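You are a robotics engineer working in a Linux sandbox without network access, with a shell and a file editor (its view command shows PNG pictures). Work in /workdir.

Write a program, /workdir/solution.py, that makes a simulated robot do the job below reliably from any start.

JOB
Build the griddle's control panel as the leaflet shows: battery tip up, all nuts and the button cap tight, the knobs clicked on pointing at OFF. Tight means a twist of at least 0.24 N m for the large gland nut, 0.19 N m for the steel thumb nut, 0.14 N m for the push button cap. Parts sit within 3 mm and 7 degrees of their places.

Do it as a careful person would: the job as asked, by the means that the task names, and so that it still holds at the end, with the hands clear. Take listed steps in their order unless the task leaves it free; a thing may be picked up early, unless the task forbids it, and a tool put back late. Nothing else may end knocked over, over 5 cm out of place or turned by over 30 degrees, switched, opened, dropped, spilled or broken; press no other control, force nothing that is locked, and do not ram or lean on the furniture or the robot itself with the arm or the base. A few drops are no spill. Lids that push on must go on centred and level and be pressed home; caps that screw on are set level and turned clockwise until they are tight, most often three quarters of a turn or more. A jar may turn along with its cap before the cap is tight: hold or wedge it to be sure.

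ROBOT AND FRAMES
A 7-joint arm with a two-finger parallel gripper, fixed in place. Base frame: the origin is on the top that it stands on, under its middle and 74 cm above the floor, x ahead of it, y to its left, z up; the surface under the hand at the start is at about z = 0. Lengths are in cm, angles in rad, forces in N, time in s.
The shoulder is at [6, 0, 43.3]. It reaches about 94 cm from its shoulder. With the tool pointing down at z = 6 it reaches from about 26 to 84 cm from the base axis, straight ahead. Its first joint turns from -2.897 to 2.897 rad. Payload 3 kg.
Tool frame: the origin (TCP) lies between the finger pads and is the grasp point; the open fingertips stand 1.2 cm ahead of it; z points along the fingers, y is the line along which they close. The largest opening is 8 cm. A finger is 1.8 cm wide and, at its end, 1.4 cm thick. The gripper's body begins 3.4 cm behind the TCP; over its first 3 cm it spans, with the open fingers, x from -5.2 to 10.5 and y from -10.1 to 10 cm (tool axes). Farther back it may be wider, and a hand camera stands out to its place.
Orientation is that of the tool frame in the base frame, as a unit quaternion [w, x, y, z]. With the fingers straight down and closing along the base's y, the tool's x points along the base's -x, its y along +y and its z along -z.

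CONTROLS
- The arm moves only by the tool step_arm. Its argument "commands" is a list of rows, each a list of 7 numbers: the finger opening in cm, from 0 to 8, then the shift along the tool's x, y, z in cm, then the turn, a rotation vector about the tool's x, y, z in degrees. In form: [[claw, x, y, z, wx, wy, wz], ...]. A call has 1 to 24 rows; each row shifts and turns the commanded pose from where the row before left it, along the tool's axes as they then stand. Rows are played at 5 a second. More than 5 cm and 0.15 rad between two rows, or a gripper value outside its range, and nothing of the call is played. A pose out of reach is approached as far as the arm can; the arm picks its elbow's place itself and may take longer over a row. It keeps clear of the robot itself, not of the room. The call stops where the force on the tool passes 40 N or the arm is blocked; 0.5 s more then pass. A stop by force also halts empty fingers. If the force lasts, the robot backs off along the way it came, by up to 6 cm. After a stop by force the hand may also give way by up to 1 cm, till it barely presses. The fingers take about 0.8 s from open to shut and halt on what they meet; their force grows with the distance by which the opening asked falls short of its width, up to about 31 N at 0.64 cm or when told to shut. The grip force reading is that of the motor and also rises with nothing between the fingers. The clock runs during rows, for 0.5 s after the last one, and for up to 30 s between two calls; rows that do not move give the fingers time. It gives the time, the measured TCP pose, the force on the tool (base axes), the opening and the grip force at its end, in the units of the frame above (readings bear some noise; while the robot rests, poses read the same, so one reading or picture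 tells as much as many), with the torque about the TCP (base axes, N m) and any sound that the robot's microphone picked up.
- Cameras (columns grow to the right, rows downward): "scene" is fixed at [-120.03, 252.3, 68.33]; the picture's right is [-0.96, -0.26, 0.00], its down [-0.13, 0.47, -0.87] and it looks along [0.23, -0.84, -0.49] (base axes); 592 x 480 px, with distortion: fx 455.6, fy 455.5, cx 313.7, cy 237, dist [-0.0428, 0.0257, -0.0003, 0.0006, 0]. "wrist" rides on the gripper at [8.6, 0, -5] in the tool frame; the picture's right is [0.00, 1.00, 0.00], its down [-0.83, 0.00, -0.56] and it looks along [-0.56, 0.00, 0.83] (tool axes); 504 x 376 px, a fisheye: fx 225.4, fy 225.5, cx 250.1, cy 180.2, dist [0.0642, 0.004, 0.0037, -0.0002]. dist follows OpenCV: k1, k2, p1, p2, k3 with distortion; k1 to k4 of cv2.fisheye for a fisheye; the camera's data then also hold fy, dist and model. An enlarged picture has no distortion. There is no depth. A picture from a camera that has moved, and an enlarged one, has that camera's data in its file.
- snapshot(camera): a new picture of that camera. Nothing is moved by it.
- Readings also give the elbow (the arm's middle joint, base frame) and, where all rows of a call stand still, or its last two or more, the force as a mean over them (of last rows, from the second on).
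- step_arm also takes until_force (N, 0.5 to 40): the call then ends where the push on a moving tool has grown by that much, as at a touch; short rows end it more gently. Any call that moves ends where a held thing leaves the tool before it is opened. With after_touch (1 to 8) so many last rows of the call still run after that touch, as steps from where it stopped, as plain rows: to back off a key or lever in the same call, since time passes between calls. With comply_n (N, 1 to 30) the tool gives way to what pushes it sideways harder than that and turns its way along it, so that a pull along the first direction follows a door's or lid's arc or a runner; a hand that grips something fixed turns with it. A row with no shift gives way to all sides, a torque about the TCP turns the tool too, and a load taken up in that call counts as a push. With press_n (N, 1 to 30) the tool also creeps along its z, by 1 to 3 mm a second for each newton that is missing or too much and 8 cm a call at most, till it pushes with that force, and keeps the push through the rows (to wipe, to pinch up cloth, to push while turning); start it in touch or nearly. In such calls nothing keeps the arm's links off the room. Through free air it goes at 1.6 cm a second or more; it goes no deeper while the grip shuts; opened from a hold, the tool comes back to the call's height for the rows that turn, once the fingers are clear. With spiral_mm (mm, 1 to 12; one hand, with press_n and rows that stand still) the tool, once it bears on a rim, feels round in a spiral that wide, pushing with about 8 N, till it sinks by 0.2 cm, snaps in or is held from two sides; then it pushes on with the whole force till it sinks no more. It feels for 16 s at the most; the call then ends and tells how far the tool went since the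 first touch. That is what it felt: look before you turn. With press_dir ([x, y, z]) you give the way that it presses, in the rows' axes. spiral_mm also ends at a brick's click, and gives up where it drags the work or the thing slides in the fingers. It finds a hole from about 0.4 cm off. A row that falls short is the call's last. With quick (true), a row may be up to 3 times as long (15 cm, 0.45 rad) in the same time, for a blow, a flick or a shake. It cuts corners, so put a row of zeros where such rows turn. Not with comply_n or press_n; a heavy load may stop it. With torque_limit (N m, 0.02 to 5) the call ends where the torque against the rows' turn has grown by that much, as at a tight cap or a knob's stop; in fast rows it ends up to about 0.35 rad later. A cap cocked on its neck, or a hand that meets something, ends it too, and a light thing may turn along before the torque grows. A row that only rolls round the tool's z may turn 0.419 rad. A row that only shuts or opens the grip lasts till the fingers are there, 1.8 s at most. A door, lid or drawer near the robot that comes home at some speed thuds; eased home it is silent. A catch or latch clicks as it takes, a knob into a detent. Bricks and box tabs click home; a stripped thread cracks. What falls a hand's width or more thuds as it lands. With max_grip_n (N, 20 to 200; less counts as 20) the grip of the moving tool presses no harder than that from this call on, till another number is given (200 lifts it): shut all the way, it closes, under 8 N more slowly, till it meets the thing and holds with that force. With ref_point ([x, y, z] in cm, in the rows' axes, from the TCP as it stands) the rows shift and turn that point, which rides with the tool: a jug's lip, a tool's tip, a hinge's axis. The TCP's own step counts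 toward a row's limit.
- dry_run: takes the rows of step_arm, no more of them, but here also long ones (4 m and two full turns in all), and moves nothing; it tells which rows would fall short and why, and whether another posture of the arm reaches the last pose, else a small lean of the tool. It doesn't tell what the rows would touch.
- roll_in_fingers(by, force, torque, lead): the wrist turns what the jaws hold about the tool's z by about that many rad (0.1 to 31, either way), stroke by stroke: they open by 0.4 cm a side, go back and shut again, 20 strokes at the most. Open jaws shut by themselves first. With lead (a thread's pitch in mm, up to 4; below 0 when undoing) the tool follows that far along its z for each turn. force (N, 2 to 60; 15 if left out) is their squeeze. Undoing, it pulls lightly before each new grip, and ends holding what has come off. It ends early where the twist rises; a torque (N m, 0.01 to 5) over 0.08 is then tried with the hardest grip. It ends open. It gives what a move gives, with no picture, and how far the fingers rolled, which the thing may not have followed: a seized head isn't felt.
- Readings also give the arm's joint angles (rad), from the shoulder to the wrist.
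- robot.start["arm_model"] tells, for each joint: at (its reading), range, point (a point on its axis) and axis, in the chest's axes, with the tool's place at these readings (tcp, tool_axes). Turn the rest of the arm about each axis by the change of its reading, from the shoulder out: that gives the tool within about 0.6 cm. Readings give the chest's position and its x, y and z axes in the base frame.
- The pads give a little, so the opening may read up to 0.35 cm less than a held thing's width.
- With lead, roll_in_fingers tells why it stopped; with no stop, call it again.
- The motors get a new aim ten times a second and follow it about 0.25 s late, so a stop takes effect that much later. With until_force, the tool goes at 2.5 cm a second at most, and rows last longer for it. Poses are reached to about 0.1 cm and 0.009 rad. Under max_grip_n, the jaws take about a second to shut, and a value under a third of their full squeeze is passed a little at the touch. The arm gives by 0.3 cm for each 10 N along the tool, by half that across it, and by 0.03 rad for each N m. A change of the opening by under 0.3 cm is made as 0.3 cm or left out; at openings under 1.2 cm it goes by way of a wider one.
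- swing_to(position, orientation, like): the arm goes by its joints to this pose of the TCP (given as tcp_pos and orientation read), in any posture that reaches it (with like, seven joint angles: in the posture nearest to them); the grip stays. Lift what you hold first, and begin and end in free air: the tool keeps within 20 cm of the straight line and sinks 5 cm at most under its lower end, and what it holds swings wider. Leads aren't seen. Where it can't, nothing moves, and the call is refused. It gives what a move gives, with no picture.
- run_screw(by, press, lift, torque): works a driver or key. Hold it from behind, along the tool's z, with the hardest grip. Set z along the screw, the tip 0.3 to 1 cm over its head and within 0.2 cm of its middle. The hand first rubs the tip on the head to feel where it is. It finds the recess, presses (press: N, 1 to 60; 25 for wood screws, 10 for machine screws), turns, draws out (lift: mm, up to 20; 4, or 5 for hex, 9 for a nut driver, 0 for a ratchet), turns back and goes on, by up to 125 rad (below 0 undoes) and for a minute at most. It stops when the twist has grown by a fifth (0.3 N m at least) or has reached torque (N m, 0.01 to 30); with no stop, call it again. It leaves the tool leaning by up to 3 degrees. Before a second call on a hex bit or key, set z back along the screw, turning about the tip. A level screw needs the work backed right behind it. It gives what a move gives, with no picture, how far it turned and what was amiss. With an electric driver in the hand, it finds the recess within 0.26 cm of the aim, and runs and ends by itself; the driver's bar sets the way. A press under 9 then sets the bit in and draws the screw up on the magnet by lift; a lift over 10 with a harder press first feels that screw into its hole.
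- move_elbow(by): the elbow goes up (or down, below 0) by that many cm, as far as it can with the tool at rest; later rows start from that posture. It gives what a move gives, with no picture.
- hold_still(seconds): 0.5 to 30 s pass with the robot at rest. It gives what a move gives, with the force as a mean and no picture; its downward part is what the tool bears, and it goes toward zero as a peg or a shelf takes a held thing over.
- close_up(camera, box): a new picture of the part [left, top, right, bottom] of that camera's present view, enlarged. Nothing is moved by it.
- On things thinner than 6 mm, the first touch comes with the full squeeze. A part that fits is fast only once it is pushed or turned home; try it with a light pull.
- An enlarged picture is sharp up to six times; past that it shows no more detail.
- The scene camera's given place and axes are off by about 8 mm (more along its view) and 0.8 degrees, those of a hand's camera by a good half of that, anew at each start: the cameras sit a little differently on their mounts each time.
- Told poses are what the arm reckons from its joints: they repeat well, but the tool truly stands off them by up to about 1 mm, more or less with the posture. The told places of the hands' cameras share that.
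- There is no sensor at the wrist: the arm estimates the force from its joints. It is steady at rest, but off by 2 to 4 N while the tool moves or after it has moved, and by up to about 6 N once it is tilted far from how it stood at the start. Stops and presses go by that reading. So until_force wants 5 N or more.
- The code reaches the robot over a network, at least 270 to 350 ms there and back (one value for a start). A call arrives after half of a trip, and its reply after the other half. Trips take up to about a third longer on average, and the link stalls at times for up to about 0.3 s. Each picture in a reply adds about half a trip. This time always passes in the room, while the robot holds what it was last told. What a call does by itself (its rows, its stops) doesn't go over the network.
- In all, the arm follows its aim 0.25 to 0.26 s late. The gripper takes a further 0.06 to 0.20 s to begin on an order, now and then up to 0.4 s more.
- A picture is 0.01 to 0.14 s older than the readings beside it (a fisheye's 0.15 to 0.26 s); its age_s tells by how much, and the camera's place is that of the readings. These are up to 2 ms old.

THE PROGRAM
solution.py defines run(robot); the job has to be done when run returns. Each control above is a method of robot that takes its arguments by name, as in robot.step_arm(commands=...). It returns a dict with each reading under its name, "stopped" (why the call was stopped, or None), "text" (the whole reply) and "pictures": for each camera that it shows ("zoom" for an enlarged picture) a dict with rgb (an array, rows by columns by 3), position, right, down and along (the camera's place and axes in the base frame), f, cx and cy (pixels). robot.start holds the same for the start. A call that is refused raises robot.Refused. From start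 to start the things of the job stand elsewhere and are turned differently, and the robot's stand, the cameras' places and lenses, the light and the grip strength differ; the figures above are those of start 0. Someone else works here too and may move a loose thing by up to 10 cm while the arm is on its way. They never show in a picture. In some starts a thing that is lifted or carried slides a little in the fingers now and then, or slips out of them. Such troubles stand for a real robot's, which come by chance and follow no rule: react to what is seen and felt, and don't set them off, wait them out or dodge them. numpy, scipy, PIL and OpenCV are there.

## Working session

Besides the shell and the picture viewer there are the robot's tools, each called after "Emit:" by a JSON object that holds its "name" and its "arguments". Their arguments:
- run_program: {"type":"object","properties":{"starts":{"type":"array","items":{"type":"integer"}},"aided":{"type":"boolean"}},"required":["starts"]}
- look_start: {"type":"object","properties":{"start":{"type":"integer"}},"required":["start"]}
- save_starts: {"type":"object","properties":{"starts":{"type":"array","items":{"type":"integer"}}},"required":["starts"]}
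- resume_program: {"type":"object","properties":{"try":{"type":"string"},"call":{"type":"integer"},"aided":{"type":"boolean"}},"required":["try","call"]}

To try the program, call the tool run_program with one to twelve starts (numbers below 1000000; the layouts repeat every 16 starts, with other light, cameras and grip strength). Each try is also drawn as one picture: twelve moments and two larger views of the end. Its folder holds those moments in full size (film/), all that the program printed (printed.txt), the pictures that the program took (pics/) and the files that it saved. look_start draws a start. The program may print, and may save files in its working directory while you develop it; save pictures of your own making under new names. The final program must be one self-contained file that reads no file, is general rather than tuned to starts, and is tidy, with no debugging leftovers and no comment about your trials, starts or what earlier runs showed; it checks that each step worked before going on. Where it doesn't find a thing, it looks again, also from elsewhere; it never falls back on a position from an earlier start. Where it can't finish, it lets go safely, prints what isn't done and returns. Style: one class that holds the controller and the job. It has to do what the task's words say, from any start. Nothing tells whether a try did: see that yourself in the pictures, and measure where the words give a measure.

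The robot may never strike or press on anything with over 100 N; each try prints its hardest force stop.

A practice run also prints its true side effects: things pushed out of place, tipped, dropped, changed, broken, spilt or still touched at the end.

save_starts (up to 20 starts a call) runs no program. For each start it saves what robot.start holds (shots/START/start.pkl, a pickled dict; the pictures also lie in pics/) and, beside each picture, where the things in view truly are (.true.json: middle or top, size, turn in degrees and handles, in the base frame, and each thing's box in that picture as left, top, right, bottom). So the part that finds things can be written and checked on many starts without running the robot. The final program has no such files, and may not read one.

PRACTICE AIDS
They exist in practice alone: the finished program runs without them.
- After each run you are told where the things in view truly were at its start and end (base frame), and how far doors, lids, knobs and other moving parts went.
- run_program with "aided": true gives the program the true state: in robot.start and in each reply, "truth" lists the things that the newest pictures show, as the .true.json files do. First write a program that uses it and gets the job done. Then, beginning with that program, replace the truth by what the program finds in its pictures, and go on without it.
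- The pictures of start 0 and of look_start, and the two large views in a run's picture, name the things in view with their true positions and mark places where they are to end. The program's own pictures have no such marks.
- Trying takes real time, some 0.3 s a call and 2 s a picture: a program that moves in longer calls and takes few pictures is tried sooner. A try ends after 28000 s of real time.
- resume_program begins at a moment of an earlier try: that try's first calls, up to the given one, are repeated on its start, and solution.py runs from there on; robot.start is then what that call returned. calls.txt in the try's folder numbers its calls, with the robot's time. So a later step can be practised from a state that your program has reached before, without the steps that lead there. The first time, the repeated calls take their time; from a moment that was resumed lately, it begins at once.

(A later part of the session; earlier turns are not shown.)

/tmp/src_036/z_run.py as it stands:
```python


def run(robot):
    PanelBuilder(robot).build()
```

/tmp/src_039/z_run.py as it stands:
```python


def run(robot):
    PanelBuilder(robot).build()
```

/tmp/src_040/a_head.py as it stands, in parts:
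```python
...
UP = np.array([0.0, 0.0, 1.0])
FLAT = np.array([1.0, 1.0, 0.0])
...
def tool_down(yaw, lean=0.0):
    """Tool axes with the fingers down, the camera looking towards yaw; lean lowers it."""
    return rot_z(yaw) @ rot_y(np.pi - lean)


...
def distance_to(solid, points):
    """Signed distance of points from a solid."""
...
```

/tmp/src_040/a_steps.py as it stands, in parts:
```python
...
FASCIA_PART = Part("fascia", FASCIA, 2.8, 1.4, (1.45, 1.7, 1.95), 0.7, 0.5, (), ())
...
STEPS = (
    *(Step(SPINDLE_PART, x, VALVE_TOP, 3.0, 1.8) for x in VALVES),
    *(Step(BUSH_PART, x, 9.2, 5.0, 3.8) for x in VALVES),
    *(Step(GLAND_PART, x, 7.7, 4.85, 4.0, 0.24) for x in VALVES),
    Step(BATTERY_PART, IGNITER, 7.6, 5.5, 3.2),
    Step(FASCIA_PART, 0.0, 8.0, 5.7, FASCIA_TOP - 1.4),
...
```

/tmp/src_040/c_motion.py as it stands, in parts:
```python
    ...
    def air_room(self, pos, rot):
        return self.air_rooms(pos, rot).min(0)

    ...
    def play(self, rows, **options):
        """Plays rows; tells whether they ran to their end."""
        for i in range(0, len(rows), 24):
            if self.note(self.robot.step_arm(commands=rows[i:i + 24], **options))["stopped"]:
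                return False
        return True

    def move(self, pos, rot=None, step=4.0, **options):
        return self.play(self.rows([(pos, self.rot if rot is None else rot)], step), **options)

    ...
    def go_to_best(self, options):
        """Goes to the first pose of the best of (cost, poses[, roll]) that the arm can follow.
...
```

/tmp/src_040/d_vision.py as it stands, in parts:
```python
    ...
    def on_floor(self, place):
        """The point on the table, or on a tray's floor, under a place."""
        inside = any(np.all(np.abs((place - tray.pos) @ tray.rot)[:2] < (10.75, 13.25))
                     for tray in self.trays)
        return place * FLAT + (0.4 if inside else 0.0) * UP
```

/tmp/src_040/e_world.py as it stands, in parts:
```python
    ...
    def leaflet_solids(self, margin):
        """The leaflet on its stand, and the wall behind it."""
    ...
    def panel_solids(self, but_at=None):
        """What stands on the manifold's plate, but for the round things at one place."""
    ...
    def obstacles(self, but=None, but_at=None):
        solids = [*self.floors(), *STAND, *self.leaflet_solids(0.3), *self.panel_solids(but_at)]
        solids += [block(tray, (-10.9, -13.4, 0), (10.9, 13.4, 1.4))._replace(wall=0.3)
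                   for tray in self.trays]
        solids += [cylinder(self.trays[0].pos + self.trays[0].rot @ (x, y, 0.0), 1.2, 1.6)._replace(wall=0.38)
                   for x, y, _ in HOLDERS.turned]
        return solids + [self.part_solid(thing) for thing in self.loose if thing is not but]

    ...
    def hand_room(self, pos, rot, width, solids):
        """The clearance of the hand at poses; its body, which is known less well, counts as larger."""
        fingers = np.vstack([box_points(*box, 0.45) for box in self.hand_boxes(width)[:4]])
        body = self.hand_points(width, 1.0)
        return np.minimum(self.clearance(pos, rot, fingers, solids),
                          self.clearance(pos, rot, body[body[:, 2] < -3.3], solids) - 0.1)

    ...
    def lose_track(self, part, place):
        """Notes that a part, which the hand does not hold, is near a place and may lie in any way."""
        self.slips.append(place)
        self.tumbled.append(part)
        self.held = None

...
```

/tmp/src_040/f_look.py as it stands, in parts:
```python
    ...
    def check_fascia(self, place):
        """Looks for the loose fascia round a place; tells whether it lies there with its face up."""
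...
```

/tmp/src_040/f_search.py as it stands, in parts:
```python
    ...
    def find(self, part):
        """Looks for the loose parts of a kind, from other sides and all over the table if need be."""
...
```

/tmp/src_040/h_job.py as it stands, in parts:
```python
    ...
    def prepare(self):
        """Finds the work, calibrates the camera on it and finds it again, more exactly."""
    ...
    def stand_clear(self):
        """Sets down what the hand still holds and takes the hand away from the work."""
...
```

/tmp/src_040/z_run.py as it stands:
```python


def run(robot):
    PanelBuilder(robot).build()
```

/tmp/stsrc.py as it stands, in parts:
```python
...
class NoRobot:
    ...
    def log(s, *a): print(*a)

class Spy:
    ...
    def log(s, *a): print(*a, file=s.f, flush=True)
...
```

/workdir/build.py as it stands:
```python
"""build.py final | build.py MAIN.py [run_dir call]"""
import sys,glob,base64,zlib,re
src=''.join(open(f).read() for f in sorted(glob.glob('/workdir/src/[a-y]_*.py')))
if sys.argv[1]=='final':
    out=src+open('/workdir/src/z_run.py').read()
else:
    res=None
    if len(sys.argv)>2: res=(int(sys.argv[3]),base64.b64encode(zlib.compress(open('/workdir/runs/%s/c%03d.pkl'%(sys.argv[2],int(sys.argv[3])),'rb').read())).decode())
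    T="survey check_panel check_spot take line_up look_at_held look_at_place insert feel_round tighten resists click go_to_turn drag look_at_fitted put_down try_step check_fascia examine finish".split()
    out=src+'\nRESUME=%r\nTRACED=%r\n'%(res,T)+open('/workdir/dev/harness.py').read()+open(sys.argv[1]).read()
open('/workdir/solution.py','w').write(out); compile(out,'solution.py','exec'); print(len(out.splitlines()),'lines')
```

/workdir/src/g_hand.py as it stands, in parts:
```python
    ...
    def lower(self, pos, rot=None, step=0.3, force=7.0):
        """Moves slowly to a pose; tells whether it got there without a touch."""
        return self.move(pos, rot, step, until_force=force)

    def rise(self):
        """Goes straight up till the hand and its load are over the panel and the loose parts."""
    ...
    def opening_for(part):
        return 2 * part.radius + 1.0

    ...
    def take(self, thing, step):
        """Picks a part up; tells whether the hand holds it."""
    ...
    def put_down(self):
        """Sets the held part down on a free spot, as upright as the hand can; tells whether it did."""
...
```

```bash
cd /workdir; grep -n "def air_room" -B1 -A14 src/*.py | cut -d- -f3- | head -50; grep -n "def obstacles" -A32 src/e_world.py | cut -d- -f2-; grep -n "def hand_room" -A10 src/*.py | cut -d- -f3-; grep -n "def put_down" -A45 src/g_hand.py | cut -d- -f2-
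```

```text
src/c_motion.py:105:    def air_rooms(self, pos, rot):
        """How far the hand and its load keep from what is on the table, panel, stand and leaflet."""
        points = np.vstack([self.hand_points(self.width, 2.0), self.load_points()])
        panel = [block(self.panel, (-16.0, -3.5, 0), (16.0, 3.5, self.panel_top + 0.5))] if self.panel else []
        return np.array([self.clearance(pos, rot, points, solids)
                         for solids in ([CLUTTER], panel, STAND, self.leaflet_solids(2.2))])

src/c_motion.py:112:    def air_room(self, pos, rot):
        return self.air_rooms(pos, rot).min(0)

    @staticmethod
    def joint_path(start, end):
        count = int(np.abs(end - start).max() / 0.06) + 3
        return start + np.linspace(0, 1, count)[:, None] * (end - start)

    def path_is_clear(self, start, end, margins):
        pos, rot, elbow, wrist = self.forward(self.joint_path(start, end))
        if pos[:, 2].min() < min(CLUTTER_TOP + FINGER_TIP, pos[0, 2] - 0.1, pos[-1, 2] - 0.1):
            return False
        if rot[:, 2, 2].max() > max(-0.9, rot[0, 2, 2], rot[-1, 2, 2]) + 0.2:
            return False
        arm = np.vstack([wrist, (2 * wrist + elbow) / 3])
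41:    def obstacles(self, but=None, but_at=None):
        solids = [*self.floors(), *STAND, *self.leaflet_solids(0.3), *self.panel_solids(but_at)]
        solids += [block(tray, (-10.9, -13.4, 0), (10.9, 13.4, 1.4))._replace(wall=0.3)
                   for tray in self.trays]
        solids += [cylinder(self.trays[0].pos + self.trays[0].rot @ (x, y, 0.0), 1.2, 1.6)._replace(wall=0.38)
                   for x, y, _ in HOLDERS.turned]
        return solids + [self.part_solid(thing) for thing in self.loose if thing is not but]

    def load_points(self):
        """Points round the held part, in tool axes."""
        if self.held is None:
            return np.zeros((1, 3))
        solid = self.part_solid(self.held)
        half = np.add(solid.half, (solid.radius, solid.radius, 0.0))
        return solid.centre + box_points(-half, half, 1.5) @ solid.axes.T

    def hand_room(self, pos, rot, width, solids):
        """The clearance of the hand at poses; its body, which is known less well, counts as larger."""
        fingers = np.vstack([box_points(*box, 0.45) for box in self.hand_boxes(width)[:4]])
        body = self.hand_points(width, 1.0)
        return np.minimum(self.clearance(pos, rot, fingers, solids),
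                          self.clearance(pos, rot, body[body[:, 2] < -3.3], solids) - 0.1)

    def screens(self):
        """The large things that may hide a part."""
        return [*STAND, *self.leaflet_solids(0.0), *self.panel_solids(), *self.floors()[4:]]

    @staticmethod
    def is_hidden(eye, points, solids, margin=0.4):
        """Whether something stands between an eye and a point, or each of many."""
        lines = np.linspace(eye + 0 * points, points + 1.5 * unit(eye - points), 40)
        return np.any([distance_to(solid, lines).min(0) < margin for solid in solids], axis=0)

src/e_world.py:57:    def hand_room(self, pos, rot, width, solids):
        """The clearance of the hand at poses; its body, which is known less well, counts as larger."""
        fingers = np.vstack([box_points(*box, 0.45) for box in self.hand_boxes(width)[:4]])
        body = self.hand_points(width, 1.0)
        return np.minimum(self.clearance(pos, rot, fingers, solids),
                          self.clearance(pos, rot, body[body[:, 2] < -3.3], solids) - 0.1)

    def screens(self):
        """The large things that may hide a part."""
        return [*STAND, *self.leaflet_solids(0.0), *self.panel_solids(), *self.floors()[4:]]

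329:    def put_down(self):
        """Sets the held part down on a free spot, as upright as the hand can; tells whether it did."""
        part, solids = self.held.part, self.obstacles()
        (_, height, axes), width = self.best_release(self.held), min(self.span(self.held) + 1.0, 8.0)
        turns = np.arange(0, 2 * np.pi, np.pi / (1 if part is FASCIA_PART else 6))
        ways = self.panel.rot @ rot_z(turns) @ axes
        feet = (height + 0.3) * UP - part.height / 2 * ways[:, :, 2] * FLAT
        spots, poses = self.free_spots(part, solids), None
        while spots and not poses:
            ends = [(cost, *self.tool_for(spot + foot, way))
                    for cost, spot in spots[:8] for foot, way in zip(feet, ways)]
            poses = self.go_to_best(list(self.clear_approaches(ends, width, solids)))
            spots = spots[8:]
        if not poses:
            return False
        (back, rot), (over, _), (pos, _) = poses
        self.lower(over, rot, 0.5)
        if not self.lower(pos - 0.5 * UP, rot, 0.1, 6.0):
            self.move(self.pos + 0.15 * UP)
        if axes[2, 2] > 0.999 and part not in self.tumbled or part is FASCIA_PART:
            yaw = heading(rot @ self.held.rot[:, 0])
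            self.loose.append(Loose(part, self.on_floor(self.foot()), rot_z(yaw)))
            self.held = None
        else:
            self.lose_track(part, self.foot())
        self.set_claw(width)
        self.play(self.rows([(over, rot), (back, rot)], 2.0))
        self.rise()
        return True

    # ------------------------------------------------------------------ bringing it to its place

    def foot(self):
        return self.pos + self.rot @ self.held.pos

    def tool_for(self, foot, axes, held=None):
        """The tool pose that puts a held part at a pose."""
        held = held or self.held
        rot = axes @ held.rot.T
        return foot - rot @ held.pos, rot

    def placings(self, step, held):
        """Ways to bring a held part to its place, as (cost, poses)."""
        part, place, solids = step.part, self.on_panel(step.x), self.obstacles(but_at=step.x)
        high = max(step.mouth + 2.5 + part.radius, self.panel_top + 1.2) * UP
        low = max(step.seat + 0.3, step.mouth - 3.0 if part is BATTERY_PART else 0.0) * UP
```

```bash
cd /workdir; cat > dev/tight.py <<'EOF'

def one(a, rng, name):
    step = next(s for s in STEPS if s.part.name == name); part = step.part
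    for k in range(4):
        thing = a.find(part)[0]
        if a.take(thing, step): break
    else: return name + ':notake'
    solids = a.obstacles()
    tall = [s for s in solids if s.centre[2] + s.half[2] > 1.6]
    flat = [s for s in solids if s.centre[2] + s.half[2] > 0.3]
    for _ in range(3000):
        spot = (a.panel.pos + a.panel.rot @ (rng.uniform(-24, 24), rng.uniform(-30, 30), 0)) * FLAT
        if np.linalg.norm(spot) < np.linalg.norm(a.panel.pos) + 2: continue
        p = (spot + 0.6 * UP)[None]
        if min(distance_to(s, p).min() for s in flat) < part.radius + 0.2: continue
        if min(distance_to(s, p).min() for s in a.leaflet_solids(0.3) + a.panel_solids()) > part.radius + 1.2: continue
        if a.on_floor(spot + 3 * UP)[2] > 0.1: continue
        best = []
        for y in np.arange(8) * 0.785:
            for lean in (0.0, -0.3, 0.3):
                rot = tool_down(y, lean); pos = spot - rot @ a.held.pos * FLAT
                zs = np.arange(16, a.held.pos[2] + 0.3, -0.25)
                room = a.hand_room(pos + zs[:, None] * UP, rot, a.opening_for(part), solids)
                ok = np.cumprod(room > 0.4).astype(bool)
                if ok[0] and a.air_room(pos + 16 * UP, rot) > 0.5: best.append((zs[ok][-1], [(pos + 16 * UP, rot), (pos + zs[ok][-1] * UP, rot)]))
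        best = [b for b in best if b[0] < a.held.pos[2] + 3.5]
        if not best or min(b[0] for b in best) < a.held.pos[2] + 0.8: continue
        poses = a.go_to_best(best)
        if poses: break
    else:
        a.put_down(); return name + ':nospot'
    a.lower(*poses[1], 0.6)
    a.lose_track(part, a.pos); a.claw = a.opening_for(part)
    a.play([[a.claw, 0, 0, 0, 0, 0, 0]] * 3)
    a.log('DROP', name, spot); a.move(poses[0][0], step=2.0); a.rise()
    forced, tries, drag = False, 0, a.drag
    for attempt in range(8):
        a.variety = 0.6 * min(attempt, 4); tries += 1
        known = a.find(part)
        near = min(known, key=lambda t: np.linalg.norm((t.pos - spot)[:2]))
        a.log('KNOWN', name, near.pos, 't%.0f' % np.degrees(np.arccos(np.clip(near.rot[2, 2], -1, 1))))
        if np.linalg.norm((near.pos - spot)[:2]) > 16: return name + ':far'
        if not forced:
            forced = True; a.log('FORCED DRAG'); a.drag(near); continue
        if a.take(near, step): break
    res = '%s:%d%s' % (name, tries, '+' if a.held else '-')
    if a.held:
        a.put_down(); a.find(part)
    a.variety = 0.0
    return res

def main(a):
    rng = np.random.default_rng(int(abs(a.pos[0] * 1000 + a.robot.start['joint angles'][0] * 1e5)))
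    a.prepare()
    a.check_fascia(next(t.pos for t in a.loose if t.part is FASCIA_PART)) if any(t.part is FASCIA_PART for t in a.loose) else None
    a.summary = ''
    for name in ['seal bush', 'thumb nut', 'seal bush', 'button cap']:
        try: a.summary += ' ' + one(a, rng, name)
        except Slip: a.rise(); a.summary += ' slip'
    a.stand_clear()
EOF
grep -n "def on_floor" -A6 src/*.py | cut -d- -f3-; python build.py dev/tight.py
```

```text
src/d_vision.py:226:    def on_floor(self, place):
        """The point on the table, or on a tray's floor, under a place."""
        inside = any(np.all(np.abs((place - tray.pos) @ tray.rot)[:2] < (10.75, 13.25))
                     for tray in self.trays)
        return place * FLAT + (0.4 if inside else 0.0) * UP
2240 lines
```

Emit:
{"name": "run_program", "arguments": {"starts": [2,5,8,11]}}

```text
start 2: the program ran to its end; ended at 887 s after 348 calls; force stops 0; side effects: none; picture: runs/043_start2/film.png
truly, at the start (base frame, cm): gas manifold middle [37.7, 4.9, 4.0], turned -154.0 degrees; black fascia panel middle [50.6, -5.5, 0.7], turned -132.0 degrees; brass valve spindle middle [73.5, 19.8, 4.1], turned -135.0 degrees; white seal bush middle [67.0, 31.7, 1.2], turned -82.0 degrees; chrome bezel middle [22.5, -17.3, 1.2], turned 32.0 degrees; brass valve spindle middle [65.0, 11.3, 4.1], turned -135.0 degrees; white seal bush middle [52.5, 24.0, 1.2], turned -19.0 degrees; red igniter battery middle [70.0, 8.2, 2.5], turned 44.0 degrees; large gland nut middle [59.5, 33.3, 1.3], turned -16.0 degrees; steel thumb nut middle [19.6, -10.0, 1.2], turned -134.0 degrees; burner knob middle [28.5, -23.2, 1.8], turned 44.0 degrees; large gland nut middle [54.7, 19.8, 1.3], turned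 -55.0 degrees; push button cap middle [11.7, -22.7, 1.6], turned 49.0 degrees; valve part tray middle [63.3, 21.6, 0.8], turned -135.0 degrees
truly, at the end (base frame, cm): gas manifold middle [37.7, 4.9, 4.0], turned -154.0 degrees; black fascia panel middle [50.6, -5.5, 0.7], turned -132.0 degrees; brass valve spindle middle [73.5, 19.8, 4.1], turned -135.0 degrees; white seal bush middle [67.0, 31.7, 1.2], turned -82.0 degrees; chrome bezel middle [22.5, -17.3, 1.2], turned 32.0 degrees; brass valve spindle middle [65.0, 11.3, 4.1], turned -135.0 degrees; white seal bush middle [42.9, 31.0, 0.8], turned -31.0 degrees; chrome bezel middle [17.1, -26.6, 1.2], turned -11.0 degrees; red igniter battery middle [70.0, 8.2, 2.5], turned 44.0 degrees; large gland nut middle [59.5, 33.3, 1.3], turned -16.0 degrees; steel thumb nut middle [60.6, 24.8, 1.2], turned 131.0 degrees; burner knob middle [28.5, -23.2, 1.8], turned 44.0 degrees; large gland nut middle [54.7, 19.8, 1.3], turned -55.0 degrees; steel thumb nut middle [15.3, -14.5, 1.2], turned -134.0 degrees; burner knob middle [25.6, -31.7, 1.8], turned -55.0 degrees; push button cap middle [48.0, 36.3, 1.2], turned -24.0 degrees
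 seal bush:2+ thumb nut:2+ seal bush:2+ button cap:2+ | calls 347 time 886 cpu 251

start 5: the program ran to its end; ended at 894 s after 344 calls; force stops 0; side effects: none; picture: runs/043_start5/film.png
truly, at the start (base frame, cm): gas manifold middle [32.4, -2.3, 4.0], turned -137.0 degrees; black fascia panel middle [43.3, -12.5, 0.7], turned -132.0 degrees; brass valve spindle middle [67.1, 12.2, 4.1], turned -135.0 degrees; white seal bush middle [58.8, 24.5, 1.2], turned 147.0 degrees; chrome bezel middle [21.2, -23.3, 1.2], turned -112.0 degrees; brass valve spindle middle [58.6, 3.7, 4.1], turned -135.0 degrees; white seal bush middle [54.2, 20.0, 1.2], turned 96.0 degrees; red igniter battery middle [62.3, 2.6, 2.9], turned 40.0 degrees; large gland nut middle [59.7, 17.6, 1.3], turned 63.0 degrees; burner knob middle [22.8, -30.5, 1.8], turned -135.0 degrees; large gland nut middle [48.5, 13.8, 1.3], turned -82.0 degrees; control panel leaflet middle [52.7, -26.3, 13.3], turned -136.0 degrees; valve part tray middle [56.9, 14.0, 0.8], turned -135.0 degrees
truly, at the end (base frame, cm): gas manifold middle [32.4, -2.3, 4.0], turned -137.0 degrees; black fascia panel middle [43.3, -12.5, 0.7], turned -132.0 degrees; brass valve spindle middle [67.1, 12.2, 4.1], turned -135.0 degrees; white seal bush middle [58.8, 24.5, 1.2], turned 147.0 degrees; chrome bezel middle [21.1, -23.2, 1.2], turned -111.0 degrees; brass valve spindle middle [58.6, 3.7, 4.1], turned -135.0 degrees; white seal bush middle [50.0, 19.8, 1.2], turned -155.0 degrees; chrome bezel middle [11.6, -29.4, 1.2], turned 144.0 degrees; red igniter battery middle [62.3, 2.6, 2.9], turned 40.0 degrees; large gland nut middle [59.7, 17.6, 1.3], turned 63.0 degrees; steel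 thumb nut middle [42.3, 28.7, 0.8], turned -76.0 degrees; burner knob middle [22.7, -30.3, 1.8], turned -134.0 degrees; large gland nut middle [48.5, 13.8, 1.3], turned -82.0 degrees; steel thumb nut middle [7.7, -21.4, 1.2], turned -134.0 degrees; burner knob middle [6.2, -32.9, 1.8], turned 64.0 degrees; push button cap middle [36.5, 23.2, 1.2], turned 72.0 degrees
 seal bush:3+ thumb nut:2+ seal bush:2+ button cap:2+ | calls 334 time 893 cpu 296

start 8: the program ran to its end; ended at 1615 s after 694 calls; force stops 0; side effects: none; picture: runs/043_start8/film.png
truly, at the start (base frame, cm): gas manifold middle [25.4, 14.5, 4.0], turned -94.0 degrees; black fascia panel middle [38.4, 13.6, 0.7], turned -96.0 degrees; brass valve spindle middle [38.8, 52.0, 4.1], turned -93.0 degrees; white seal bush middle [41.6, 36.8, 1.2], turned 146.0 degrees; chrome bezel middle [26.1, -13.2, 1.2], turned 26.0 degrees; brass valve spindle middle [38.1, 40.0, 4.1], turned -93.0 degrees; white seal bush middle [22.1, 47.3, 1.2], turned 175.0 degrees; chrome bezel middle [29.0, -19.5, 1.2], turned -90.0 degrees; red igniter battery middle [38.4, 46.0, 2.9], turned -93.0 degrees; large gland nut middle [25.6, 54.9, 1.3], turned 86.0 degrees; steel thumb nut middle [20.7, -8.5, 1.2], turned -90.0 degrees; burner knob middle [37.1, -8.1, 1.8], turned -150.0 degrees; large gland nut middle [24.7, 42.6, 1.3], turned 129.0 degrees; steel thumb nut middle [20.7, -14.7, 1.2], turned -90.0 degrees; burner knob middle [39.1, -23.4, 1.8], turned -117.0 degrees; push button cap middle [22.5, -22.8, 1.6], turned 83.0 degrees
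truly, at the end (base frame, cm): gas manifold middle [25.4, 14.5, 4.0], turned -94.0 degrees; black fascia panel middle [38.4, 13.6, 0.7], turned -96.0 degrees; brass valve spindle middle [38.8, 52.0, 4.1], turned -93.0 degrees; white seal bush middle [40.4, -16.0, 1.2], turned -79.0 degrees; chrome bezel middle [26.1, -13.2, 1.2], turned 26.0 degrees; brass valve spindle middle [38.1, 40.0, 4.1], turned -93.0 degrees; white seal bush middle [35.8, -15.0, 1.2], turned -25.0 degrees; chrome bezel middle [29.0, -19.5, 1.2], turned -90.0 degrees; large gland nut middle [25.6, 54.9, 1.3], turned 86.0 degrees; steel thumb nut middle [8.7, 43.4, 0.8], turned 134.0 degrees; burner knob middle [37.1, -8.1, 1.8], turned -150.0 degrees; large gland nut middle [24.7, 42.6, 1.3], turned 129.0 degrees; steel thumb nut middle [20.7, -14.7, 1.2], turned -90.0 degrees; burner knob middle [39.1, -23.4, 1.8], turned -117.0 degrees; push button cap middle [9.3, 51.4, 1.2], turned -46.0 degrees; control panel leaflet middle [55.5, 15.0, 13.3], turned -90.0 degrees
SLIP 212 [ 41.12 -14.84  13.54]
 slip thumb nut:2+ seal bush:4+ button cap:4+ | calls 685 time 1615 cpu 573

start 11: the program ran to its end; ended at 1063 s after 437 calls; force stops 0; side effects: none; picture: runs/043_start11/film.png
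truly, at the start (base frame, cm): gas manifold middle [25.2, 19.0, 4.0], turned -90.0 degrees; black fascia panel middle [36.9, 19.5, 0.7], turned -88.0 degrees; brass valve spindle middle [38.0, 56.0, 4.1], turned -90.0 degrees; white seal bush middle [38.8, 40.6, 1.2], turned 57.0 degrees; chrome bezel middle [27.5, -5.3, 1.2], turned -102.0 degrees; brass valve spindle middle [38.0, 44.0, 4.1], turned -90.0 degrees; white seal bush middle [26.7, 45.6, 1.2], turned -22.0 degrees; chrome bezel middle [26.7, -14.1, 1.2], turned -70.0 degrees; red igniter battery middle [41.7, 49.5, 2.9], turned -11.0 degrees; large gland nut middle [25.2, 55.0, 1.3], turned 39.0 degrees; steel thumb nut middle [20.7, -3.5, 1.2], turned -90.0 degrees; burner knob middle [37.7, -5.5, 1.8], turned -90.0 degrees; large gland nut middle [20.0, 42.1, 1.3], turned -110.0 degrees; steel thumb nut middle [20.7, -9.7, 1.2], turned -90.0 degrees; burner knob middle [34.5, -11.9, 1.8], turned 69.0 degrees; push button cap middle [20.7, -16.4, 1.6], turned -90.0 degrees
truly, at the end (base frame, cm): gas manifold middle [25.2, 19.0, 4.0], turned -90.0 degrees; black fascia panel middle [36.9, 19.5, 0.7], turned -88.0 degrees; brass valve spindle middle [38.0, 56.0, 4.1], turned -90.0 degrees; white seal bush middle [38.2, -15.7, 1.2], turned -149.0 degrees; chrome bezel middle [27.4, -5.3, 1.2], turned -102.0 degrees; brass valve spindle middle [38.0, 44.0, 4.1], turned -90.0 degrees; white seal bush middle [20.6, 50.0, 1.2], turned 40.0 degrees; chrome bezel middle [26.6, -14.1, 1.2], turned -70.0 degrees; red igniter battery middle [41.7, 49.5, 2.9], turned -11.0 degrees; large gland nut middle [25.2, 55.0, 1.3], turned 39.0 degrees; steel thumb nut middle [8.6, 45.6, 0.8], turned -172.0 degrees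; burner knob middle [37.6, -5.4, 1.8], turned -90.0 degrees; large gland nut middle [20.0, 42.1, 1.3], turned -110.0 degrees; steel thumb nut middle [20.6, -9.7, 1.2], turned -90.0 degrees; burner knob middle [34.4, -11.9, 1.8], turned 70.0 degrees; push button cap middle [26.7, 46.9, 1.6], turned -134.0 degrees
 seal bush:2+ thumb nut:2+ seal bush:2+ button cap:2+ | calls 436 time 1062 cpu 295
```

```bash
cd /workdir; python dev/drags.py 043; for s in 8; do grep -n "DROP\|KNOWN\|^> drag\|^< take\|SLIP" runs/043_start$s/log.txt | cut -c1-120; done
```

```text
043_start11 seal  t89 5.7>0.2; thumb t90 3.8>1.7; seal  t0 5.7>5.2; butto t0 1.6>0.0
043_start2 seal  t0 5.5>0.2; thumb t180 6.9>6.6; seal  t0 1.6>0.1; butto t0 8.7>0.4
043_start5 seal  t88 3.7>0.8; seal  t88 2.8>1.1; thumb t0 1.6>0.1; seal  t0 2.6>0.3; butto t0 7.7>0.1
043_start8 seal  t88 4.4>0.0; seal  t88 4.6>1.4; seal  t83 3.6>2.0; seal  t90 3.4>1.4; thumb t0 6.6>0.1; seal  t90 5.6>0.2; seal  t80 5.6>1.6; seal  t87 5.8>1.3; butto t0 6.6>0.1; butto t0 6.8>0.1; butto t0 5.7>0.4
74:< take True cpu 0.6 ('held', array([0.02, 0.03, 2.5 ]), array([-0.01, -0.01, -1.  ]))
80:DROP seal bush [46.47 -7.48 -0.  ]
106:KNOWN seal bush [48.22 -9.05  0.72] t88
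108:> drag ('seal bush', array([48.22, -9.05,  0.72]))
142:KNOWN seal bush [48.06 -9.05  0.72] t88
144:> drag ('seal bush', array([48.06, -9.05,  0.72]))
152:< take False cpu 6.5 
187:KNOWN seal bush [48.96 -8.03  0.64] t83
189:> drag ('seal bush', array([48.96, -8.03,  0.64]))
202:< take False cpu 6.5 
228:KNOWN seal bush [48.26 -9.92  0.75] t90
230:> drag ('seal bush', array([48.26, -9.92,  0.75]))
238:< take False cpu 7.5 
263:KNOWN seal bush [49.46 -9.19  0.8 ] t84
271:< take True cpu 1.3 ('held', array([ 0.42, -0.05,  1.83]), array([-0.66, -0.  , -0.75]))
275:SLIP at [ 41.12 -14.84  13.54]
293:< take True cpu 0.3 ('held', array([-0.01, -0.02,  1.6 ]), array([-0.01,  0.  , -1.  ]))
298:DROP thumb nut [43.25 32.1   0.  ]
315:KNOWN thumb nut [43.24 32.13  0.  ] t0
317:> drag ('thumb nut', array([43.24, 32.13,  0.  ]))
340:KNOWN thumb nut [43.28 32.03  0.  ] t0
348:< take True cpu 0.6 ('held', array([ 0.23, -0.09,  2.4 ]), array([-0.16,  0.  , -0.99]))
619:< take True cpu 0.7 ('held', array([-0.02, -0.  ,  2.24]), array([-0.  , -0.01, -1.  ]))
625:DROP seal bush [45.91 -7.69 -0.  ]
653:KNOWN seal bush [47.94 -6.34  0.74] t90
655:> drag ('seal bush', array([47.94, -6.34,  0.74]))
692:KNOWN seal bush [47.91 -6.56  0.72] t80
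694:> drag ('seal bush', array([47.91, -6.56,  0.72]))
703:< take False cpu 7.6 
729:KNOWN seal bush [47.61 -8.19  0.79] t87
731:> drag ('seal bush', array([47.61, -8.19,  0.79]))
744:< take False cpu 7.8 
766:KNOWN seal bush [47.83 -6.94  0.67] t81
775:< take True cpu 1.1 ('held', array([0.68, 0.01, 1.85]), array([-0.73, -0.  , -0.68]))
816:< take True cpu 0.7 ('held', array([ 0.04, -0.04,  1.83]), array([ 0.  ,  0.01, -1.  ]))
822:DROP button cap [42.6  32.54  0.  ]
844:KNOWN button cap [42.61 32.58  0.  ] t0
846:> drag ('button cap', array([42.61, 32.58,  0.  ]))
870:KNOWN button cap [42.5  32.53  0.  ] t0
872:> drag ('button cap', array([42.5 , 32.53,  0.  ]))
880:< take False cpu 20.6 
895:KNOWN button cap [42.43 32.5   0.  ] t0
897:> drag ('button cap', array([42.43, 32.5 ,  0.  ]))
905:< take False cpu 21.8 
920:KNOWN button cap [42.03 32.41  0.  ] t0
930:< take True cpu 0.7 ('held', array([-0.26, -0.06,  2.36]), array([ 0.17, -0.  , -0.99]))
```

```bash
cd /workdir; cp -r src /tmp/src_043; python build.py final; python dev/unused.py; awk 'length>110' solution.py | wc -l; grep -n "^class \|^def \|^import\|^from" solution.py | head -70; grep -n "#" solution.py | cut -c1-150; grep -n "print(\|open(\|pickle\|truth" solution.py
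```

```text
2050 lines
never read set()
never set set()
0
6:from collections import namedtuple
7:from functools import lru_cache
8:from itertools import islice, product
10:import cv2
11:import numpy as np
12:from scipy.optimize import least_squares
13:from scipy.spatial.transform import Rotation
40:def rot_z(angle):
46:def rot_y(angle):
52:def tool_down(yaw, lean=0.0):
57:def unit(v):
61:def wrap(angle):
65:def box_points(low, high, step):
72:def distance_to(solid, points):
82:def grid(reach, step):
88:def heading(vector):
92:def turned_by(rotation_vector):
96:def cylinder(foot, radius, height, axes=LEVEL):
100:def block(thing, low, high):
112:def lathe(*profile):
116:def placed(shape, x, y=0.0, z=0.0):
122:def lifted(edges, z):
126:def frame(x0, x1, y0, y1, z0, z1=None):
244:def middle_of(thing):
248:class Failure(Exception):
252:class Slip(Exception):
256:class PanelBuilder:
2049:def run(robot):
19:# The arm, with all joints at zero: shoulder, then the steps to elbow, wrist and TCP.
27:# A solid is a box with rounded sides (a cylinder where it is all rounding), or only its wall.
106:# A shape is what the camera looks for: turned profiles at (x, y), and straight edges.
107:# A profile lists (radius, height) corners and runs round the material.
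108:# What lies under its floor, or behind the profiles of its cover, does not show.
158:# Places along the manifold's x axis, which points away from the igniter.
175:# How free a fit is to shift and turn a thing, along and about the thing's own axes.
180:# A tint is a range that brightness, redness or blueness keeps to at a (radius, height) on a
181:# part. They are logarithms, taken against the trays' cardboard.
185:# A part has a radius where it is held, and heights of the TCP over its foot to hold it at. Its
186:# tints show where it stands upright, its hues however it lies. Fallen, it is held at its waist.
217:# Groups of (leans, shifts off the part's middle) for the hand, the plainest first.
223:# A step puts a part on the manifold at x. Its foot meets the panel at the height mouth, cannot
224:# fall off any more under the height caught, and is home at the height seat. A part with a
225:# torque is screwed there.
271:    # ------------------------------------------------------------------ kinematics
341:    # ------------------------------------------------------------------ clearance
427:    # ------------------------------------------------------------------ motion
540:    # ------------------------------------------------------------------ pictures
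607:    # ------------------------------------------------------------------ outlines
770:    # ------------------------------------------------------------------ what stands where
870:    # ------------------------------------------------------------------ looking
1138:    # ------------------------------------------------------------------ looking for a fallen part
1335:    # ------------------------------------------------------------------ taking a part
1692:    # ------------------------------------------------------------------ bringing it to its place
1795:    # ------------------------------------------------------------------ fitting it
1979:    # ------------------------------------------------------------------ the job
2043:            print(f"Stopped: {trouble}.")
2046:        print("Not done: " + ", ".join(left) + "." if left else "The control panel is built.")
```

```bash
cd /workdir; sed -n 1,103p src/a_head.py; cat src/a_steps.py src/b_class.py src/z_run.py
```

```text
"""Builds the griddle's control panel with one arm and its wrist camera.

Lengths are in cm, angles in rad, forces in N and torques in N m. A pose is a pair of
position and rotation matrix in the base frame.
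"""
from collections import namedtuple
from functools import lru_cache
from itertools import islice, product

import cv2
import numpy as np
from scipy.optimize import least_squares
from scipy.spatial.transform import Rotation

UP = np.array([0.0, 0.0, 1.0])
FLAT = np.array([1.0, 1.0, 0.0])
LEVEL = np.eye(3)

# The arm, with all joints at zero: shoulder, then the steps to elbow, wrist and TCP.
SHOULDER = np.array([6.0, 0.0, 43.3])
UPPER_ARM = np.array([8.25, 0.0, 31.6])
FOREARM = np.array([-8.25, 0.0, 38.4])
WRIST_TO_TCP = np.array([-8.8, 0.0, 20.7])
FINGER_TIP = 1.2
SHUT = 0.4

# A solid is a box with rounded sides (a cylinder where it is all rounding), or only its wall.
Solid = namedtuple("Solid", "centre half radius axes wall", defaults=(0.0, LEVEL, np.inf))
STAND = (
    Solid((-5.0, 4.35, 8.35), (19.9, 17.7, 2.0)),
    Solid((0.0, 0.0, 3.0), (0.0, 0.0, 4.0), 13.0),
    Solid((6.0, 0.0, 30.0), (0.0, 0.0, 20.0), 10.2),
)
TABLE = Solid((0.0, 0.0, -50.0), (200.0, 200.0, 50.0))
TABLE_ENDS, TABLE_FRONT = 56.0, -28.0
CLUTTER_TOP = 8.8
CLUTTER = Solid((0.0, 0.0, 0.0), (200.0, 200.0, CLUTTER_TOP))


def rot_z(angle):
    c, s = np.cos(angle), np.sin(angle)
    o = np.zeros_like(c)
    return np.stack([c, -s, o, s, c, o, o, o, o + 1], -1).reshape(np.shape(angle) + (3, 3))


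def rot_y(angle):
    c, s = np.cos(angle), np.sin(angle)
    o = np.zeros_like(c)
    return np.stack([c, o, s, o, o + 1, o, -s, o, c], -1).reshape(np.shape(angle) + (3, 3))


def tool_down(yaw, lean=0.0):
    """Tool axes with the fingers down, the camera looking towards yaw; lean lowers it."""
    return rot_z(yaw) @ rot_y(np.pi - lean)


def unit(v):
    return v / (np.linalg.norm(v, axis=-1, keepdims=True) + 1e-12)


def wrap(angle):
    return (angle + np.pi) % (2 * np.pi) - np.pi


def box_points(low, high, step):
    """Points on the surface of a box."""
    axes = [np.linspace(a, b, int(np.ceil((b - a) / step)) + 1) for a, b in zip(low, high)]
    points = np.stack(np.meshgrid(*axes), -1).reshape(-1, 3)
    return points[np.any(np.isclose(points, low) | np.isclose(points, high), axis=1)]


def distance_to(solid, points):
    """Signed distance of points from a solid."""
    d = np.abs((points - solid.centre) @ solid.axes) - solid.half
    side = np.hypot(np.maximum(d[..., 0], 0), np.maximum(d[..., 1], 0)) - solid.radius
    side = side + np.minimum(np.maximum(d[..., 0], d[..., 1]), 0)
    side = np.maximum(side, -side - solid.wall)
    return (np.hypot(np.maximum(side, 0), np.maximum(d[..., 2], 0))
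            + np.minimum(np.maximum(side, d[..., 2]), 0))


def grid(reach, step):
    """Offsets on a regular grid, within a reach along each axis."""
    axes = [np.arange(-int(r / step), int(r / step) + 1) * step for r in reach]
    return np.stack(np.meshgrid(*axes), -1).reshape(-1, 3)


def heading(vector):
    return np.arctan2(vector[1], vector[0])


def turned_by(rotation_vector):
    return Rotation.from_rotvec(rotation_vector).as_matrix()


def cylinder(foot, radius, height, axes=LEVEL):
    return Solid(foot + axes[:, 2] * height / 2, (0.0, 0.0, height / 2), radius, axes)


def block(thing, low, high):
    """A box given by its corners in the frame of a thing."""
    low, high = np.array(low, float), np.array(high, float)
    return Solid(thing.pos + thing.rot @ (low + high) / 2, (high - low) / 2, 0.0, thing.rot)

# A tint is a range that brightness, redness or blueness keeps to at a (radius, height) on a
# part. They are logarithms, taken against the trays' cardboard.
Tint = namedtuple("Tint", "radius height channel low high")
BRIGHT, RED, BLUE = range(3)

# A part has a radius where it is held, and heights of the TCP over its foot to hold it at. Its
# tints show where it stands upright, its hues however it lies. Fallen, it is held at its waist.
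Part = namedtuple("Part", "name shape radius height grips waist least_score tints hues")
SPINDLE_PART = Part("valve spindle", SPINDLE, 0.5, 7.4, (6.4,), 4.9, 0.35,
                    (Tint(0.2, 5.5, BLUE, -9, -0.2),),
                    (Tint(0.3, 1.0, BLUE, -9, 0.0), Tint(0.3, 6.0, BLUE, -9, 0.0)))
BUSH_PART = Part("seal bush", BUSH, 0.78, 1.6, (2.2, 2.45), 0.9, 0.5,
                 (Tint(0.66, 1.6, BRIGHT, 0.1, 9), Tint(0.66, 1.6, BLUE, 0.17, 9)),
                 (Tint(0.6, 0.8, BRIGHT, -0.6, 9), Tint(0.6, 0.8, BLUE, 0.1, 9)))
GLAND_PART = Part("gland nut", GLAND_NUT, 1.68, 1.8, (2.25, 2.6), 0.9, 0.68,
                  (Tint(1.1, 1.8, BLUE, -9, 0.18), Tint(0.2, 1.8, BRIGHT, -9, -0.3)),
                  (Tint(1.3, 0.9, BLUE, -9, 0.1),))
BATTERY_PART = Part("battery", BATTERY, 0.71, 5.05, (4.6,), 3.6, 0.33,
                    (Tint(0.7, 2.4, RED, 0.25, 9),),
                    (Tint(0.4, 0.6, RED, 0.25, 9), Tint(0.4, 4.5, RED, -9, 0.1)))
THUMB_PART = Part("thumb nut", THUMB_NUT, 1.17, 1.5, (1.6, 2.3), 1.05, 0.72,
                  (Tint(0.75, 1.5, BLUE, 0.15, 9),), (Tint(0.9, 1.05, BLUE, 0.05, 9),))
CAP_PART = Part("button cap", CAP, 1.58, 2.4, (1.8, 2.3), 0.9, 0.58,
                (Tint(0.5, 2.4, RED, 0.4, 9), Tint(1.25, 1.9, BLUE, 0.1, 9)),
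                (Tint(1.3, 0.9, BRIGHT, -9, -0.2),))
BEZEL_PART = Part("bezel", BEZEL, 2.16, 1.5, (2.0, 2.3), 1.1, 0.55,
                  (Tint(1.4, 1.5, BLUE, 0.1, 9),), (Tint(1.6, 1.1, BLUE, -0.15, 9),))
KNOB_PART = Part("knob", KNOB, 1.79, 2.8, (1.7, 2.3), 0.8, 0.45,
                 (Tint(1.3, 1.65, BRIGHT, -9, -0.2), Tint(1.3, 1.65, BLUE, 0.1, 9),
                  Tint(0.7, 2.4, RED, -9, 0.35)),
                 (Tint(1.4, 0.8, BRIGHT, -9, -0.2), Tint(0.4, 2.2, BRIGHT, -9, -0.2)))
FASCIA_PART = Part("fascia", FASCIA, 2.8, 1.4, (1.45, 1.7, 1.95), 0.7, 0.5, (), ())
TRAY_PARTS = ((GLAND_PART, BUSH_PART, SPINDLE_PART, BATTERY_PART),
              (CAP_PART, BEZEL_PART, THUMB_PART, KNOB_PART))
KEYED = (FASCIA_PART, KNOB_PART)
SLENDER = (SPINDLE_PART, BATTERY_PART)

# Groups of (leans, shifts off the part's middle) for the hand, the plainest first.
GRASPS = (((0.0,), (0.0,)), ((0.0,), (-0.25, 0.25)), ((-0.17, 0.17), (0.0,)),
          ((-0.35, 0.35), (0.0,)), ((-0.55, -0.75), (0.0,)))
FASCIA_GRASPS = (((0.0,), (0.0, -1.5, 1.5, -3.0, 3.0)),)
VIEWPOINTS = ((0.0, 0.0, 0.0), (9.0, 4.0, 0.0), (-4.0, -9.0, 0.0), (-7.0, 7.0, 0.0))

# A step puts a part on the manifold at x. Its foot meets the panel at the height mouth, cannot
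# fall off any more under the height caught, and is home at the height seat. A part with a
# torque is screwed there.
Step = namedtuple("Step", "part x mouth caught seat torque", defaults=(0.0,))
FASCIA_TOP = 6.68
PITCH = 0.14
STEPS = (
    *(Step(SPINDLE_PART, x, VALVE_TOP, 3.0, 1.8) for x in VALVES),
    *(Step(BUSH_PART, x, 9.2, 5.0, 3.8) for x in VALVES),
    *(Step(GLAND_PART, x, 7.7, 4.85, 4.0, 0.24) for x in VALVES),
    Step(BATTERY_PART, IGNITER, 7.6, 5.5, 3.2),
    Step(FASCIA_PART, 0.0, 8.0, 5.7, FASCIA_TOP - 1.4),
    *(Step(THUMB_PART, x, 8.0, 7.7, 6.7, 0.19) for x in POSTS),
    Step(CAP_PART, IGNITER, 8.0, 7.47, 6.9, 0.14),
    *(Step(BEZEL_PART, x, 9.2, 7.0, 6.17) for x in VALVES),
    *(Step(KNOB_PART, x, 9.2, 8.6, 7.95) for x in VALVES),
)

Loose = namedtuple("Loose", "part pos rot")


def middle_of(thing):
    return thing.pos + thing.part.height / 2 * thing.rot[:, 2]


class Failure(Exception):
    """A step cannot be finished."""


class Slip(Exception):
    """The held part has left the fingers."""


class PanelBuilder:
    """The arm's controller and the job."""

    def __init__(self, robot):
        self.robot = robot
        self.limits = np.array(robot.start["arm_model"]["range"], float)
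        self.mount_error, self.joint_error = np.zeros(6), np.zeros(7)
        self.claw, self.held, self.snapped = 8.0, None, False
        self.note(robot.start)
        self.lens, self.cardboard = self.told_view(robot.start["pictures"]["wrist"]), np.zeros(3)
        self.panel = self.leaflet = self.wall = None
        self.trays, self.loose, self.done = [], [], []
        self.slips, self.tumbled, self.misses = [], [], []
        self.panel_top = 8.0
        self.dice, self.variety = np.random.default_rng(0), 0.0


def run(robot):
    PanelBuilder(robot).build()
```

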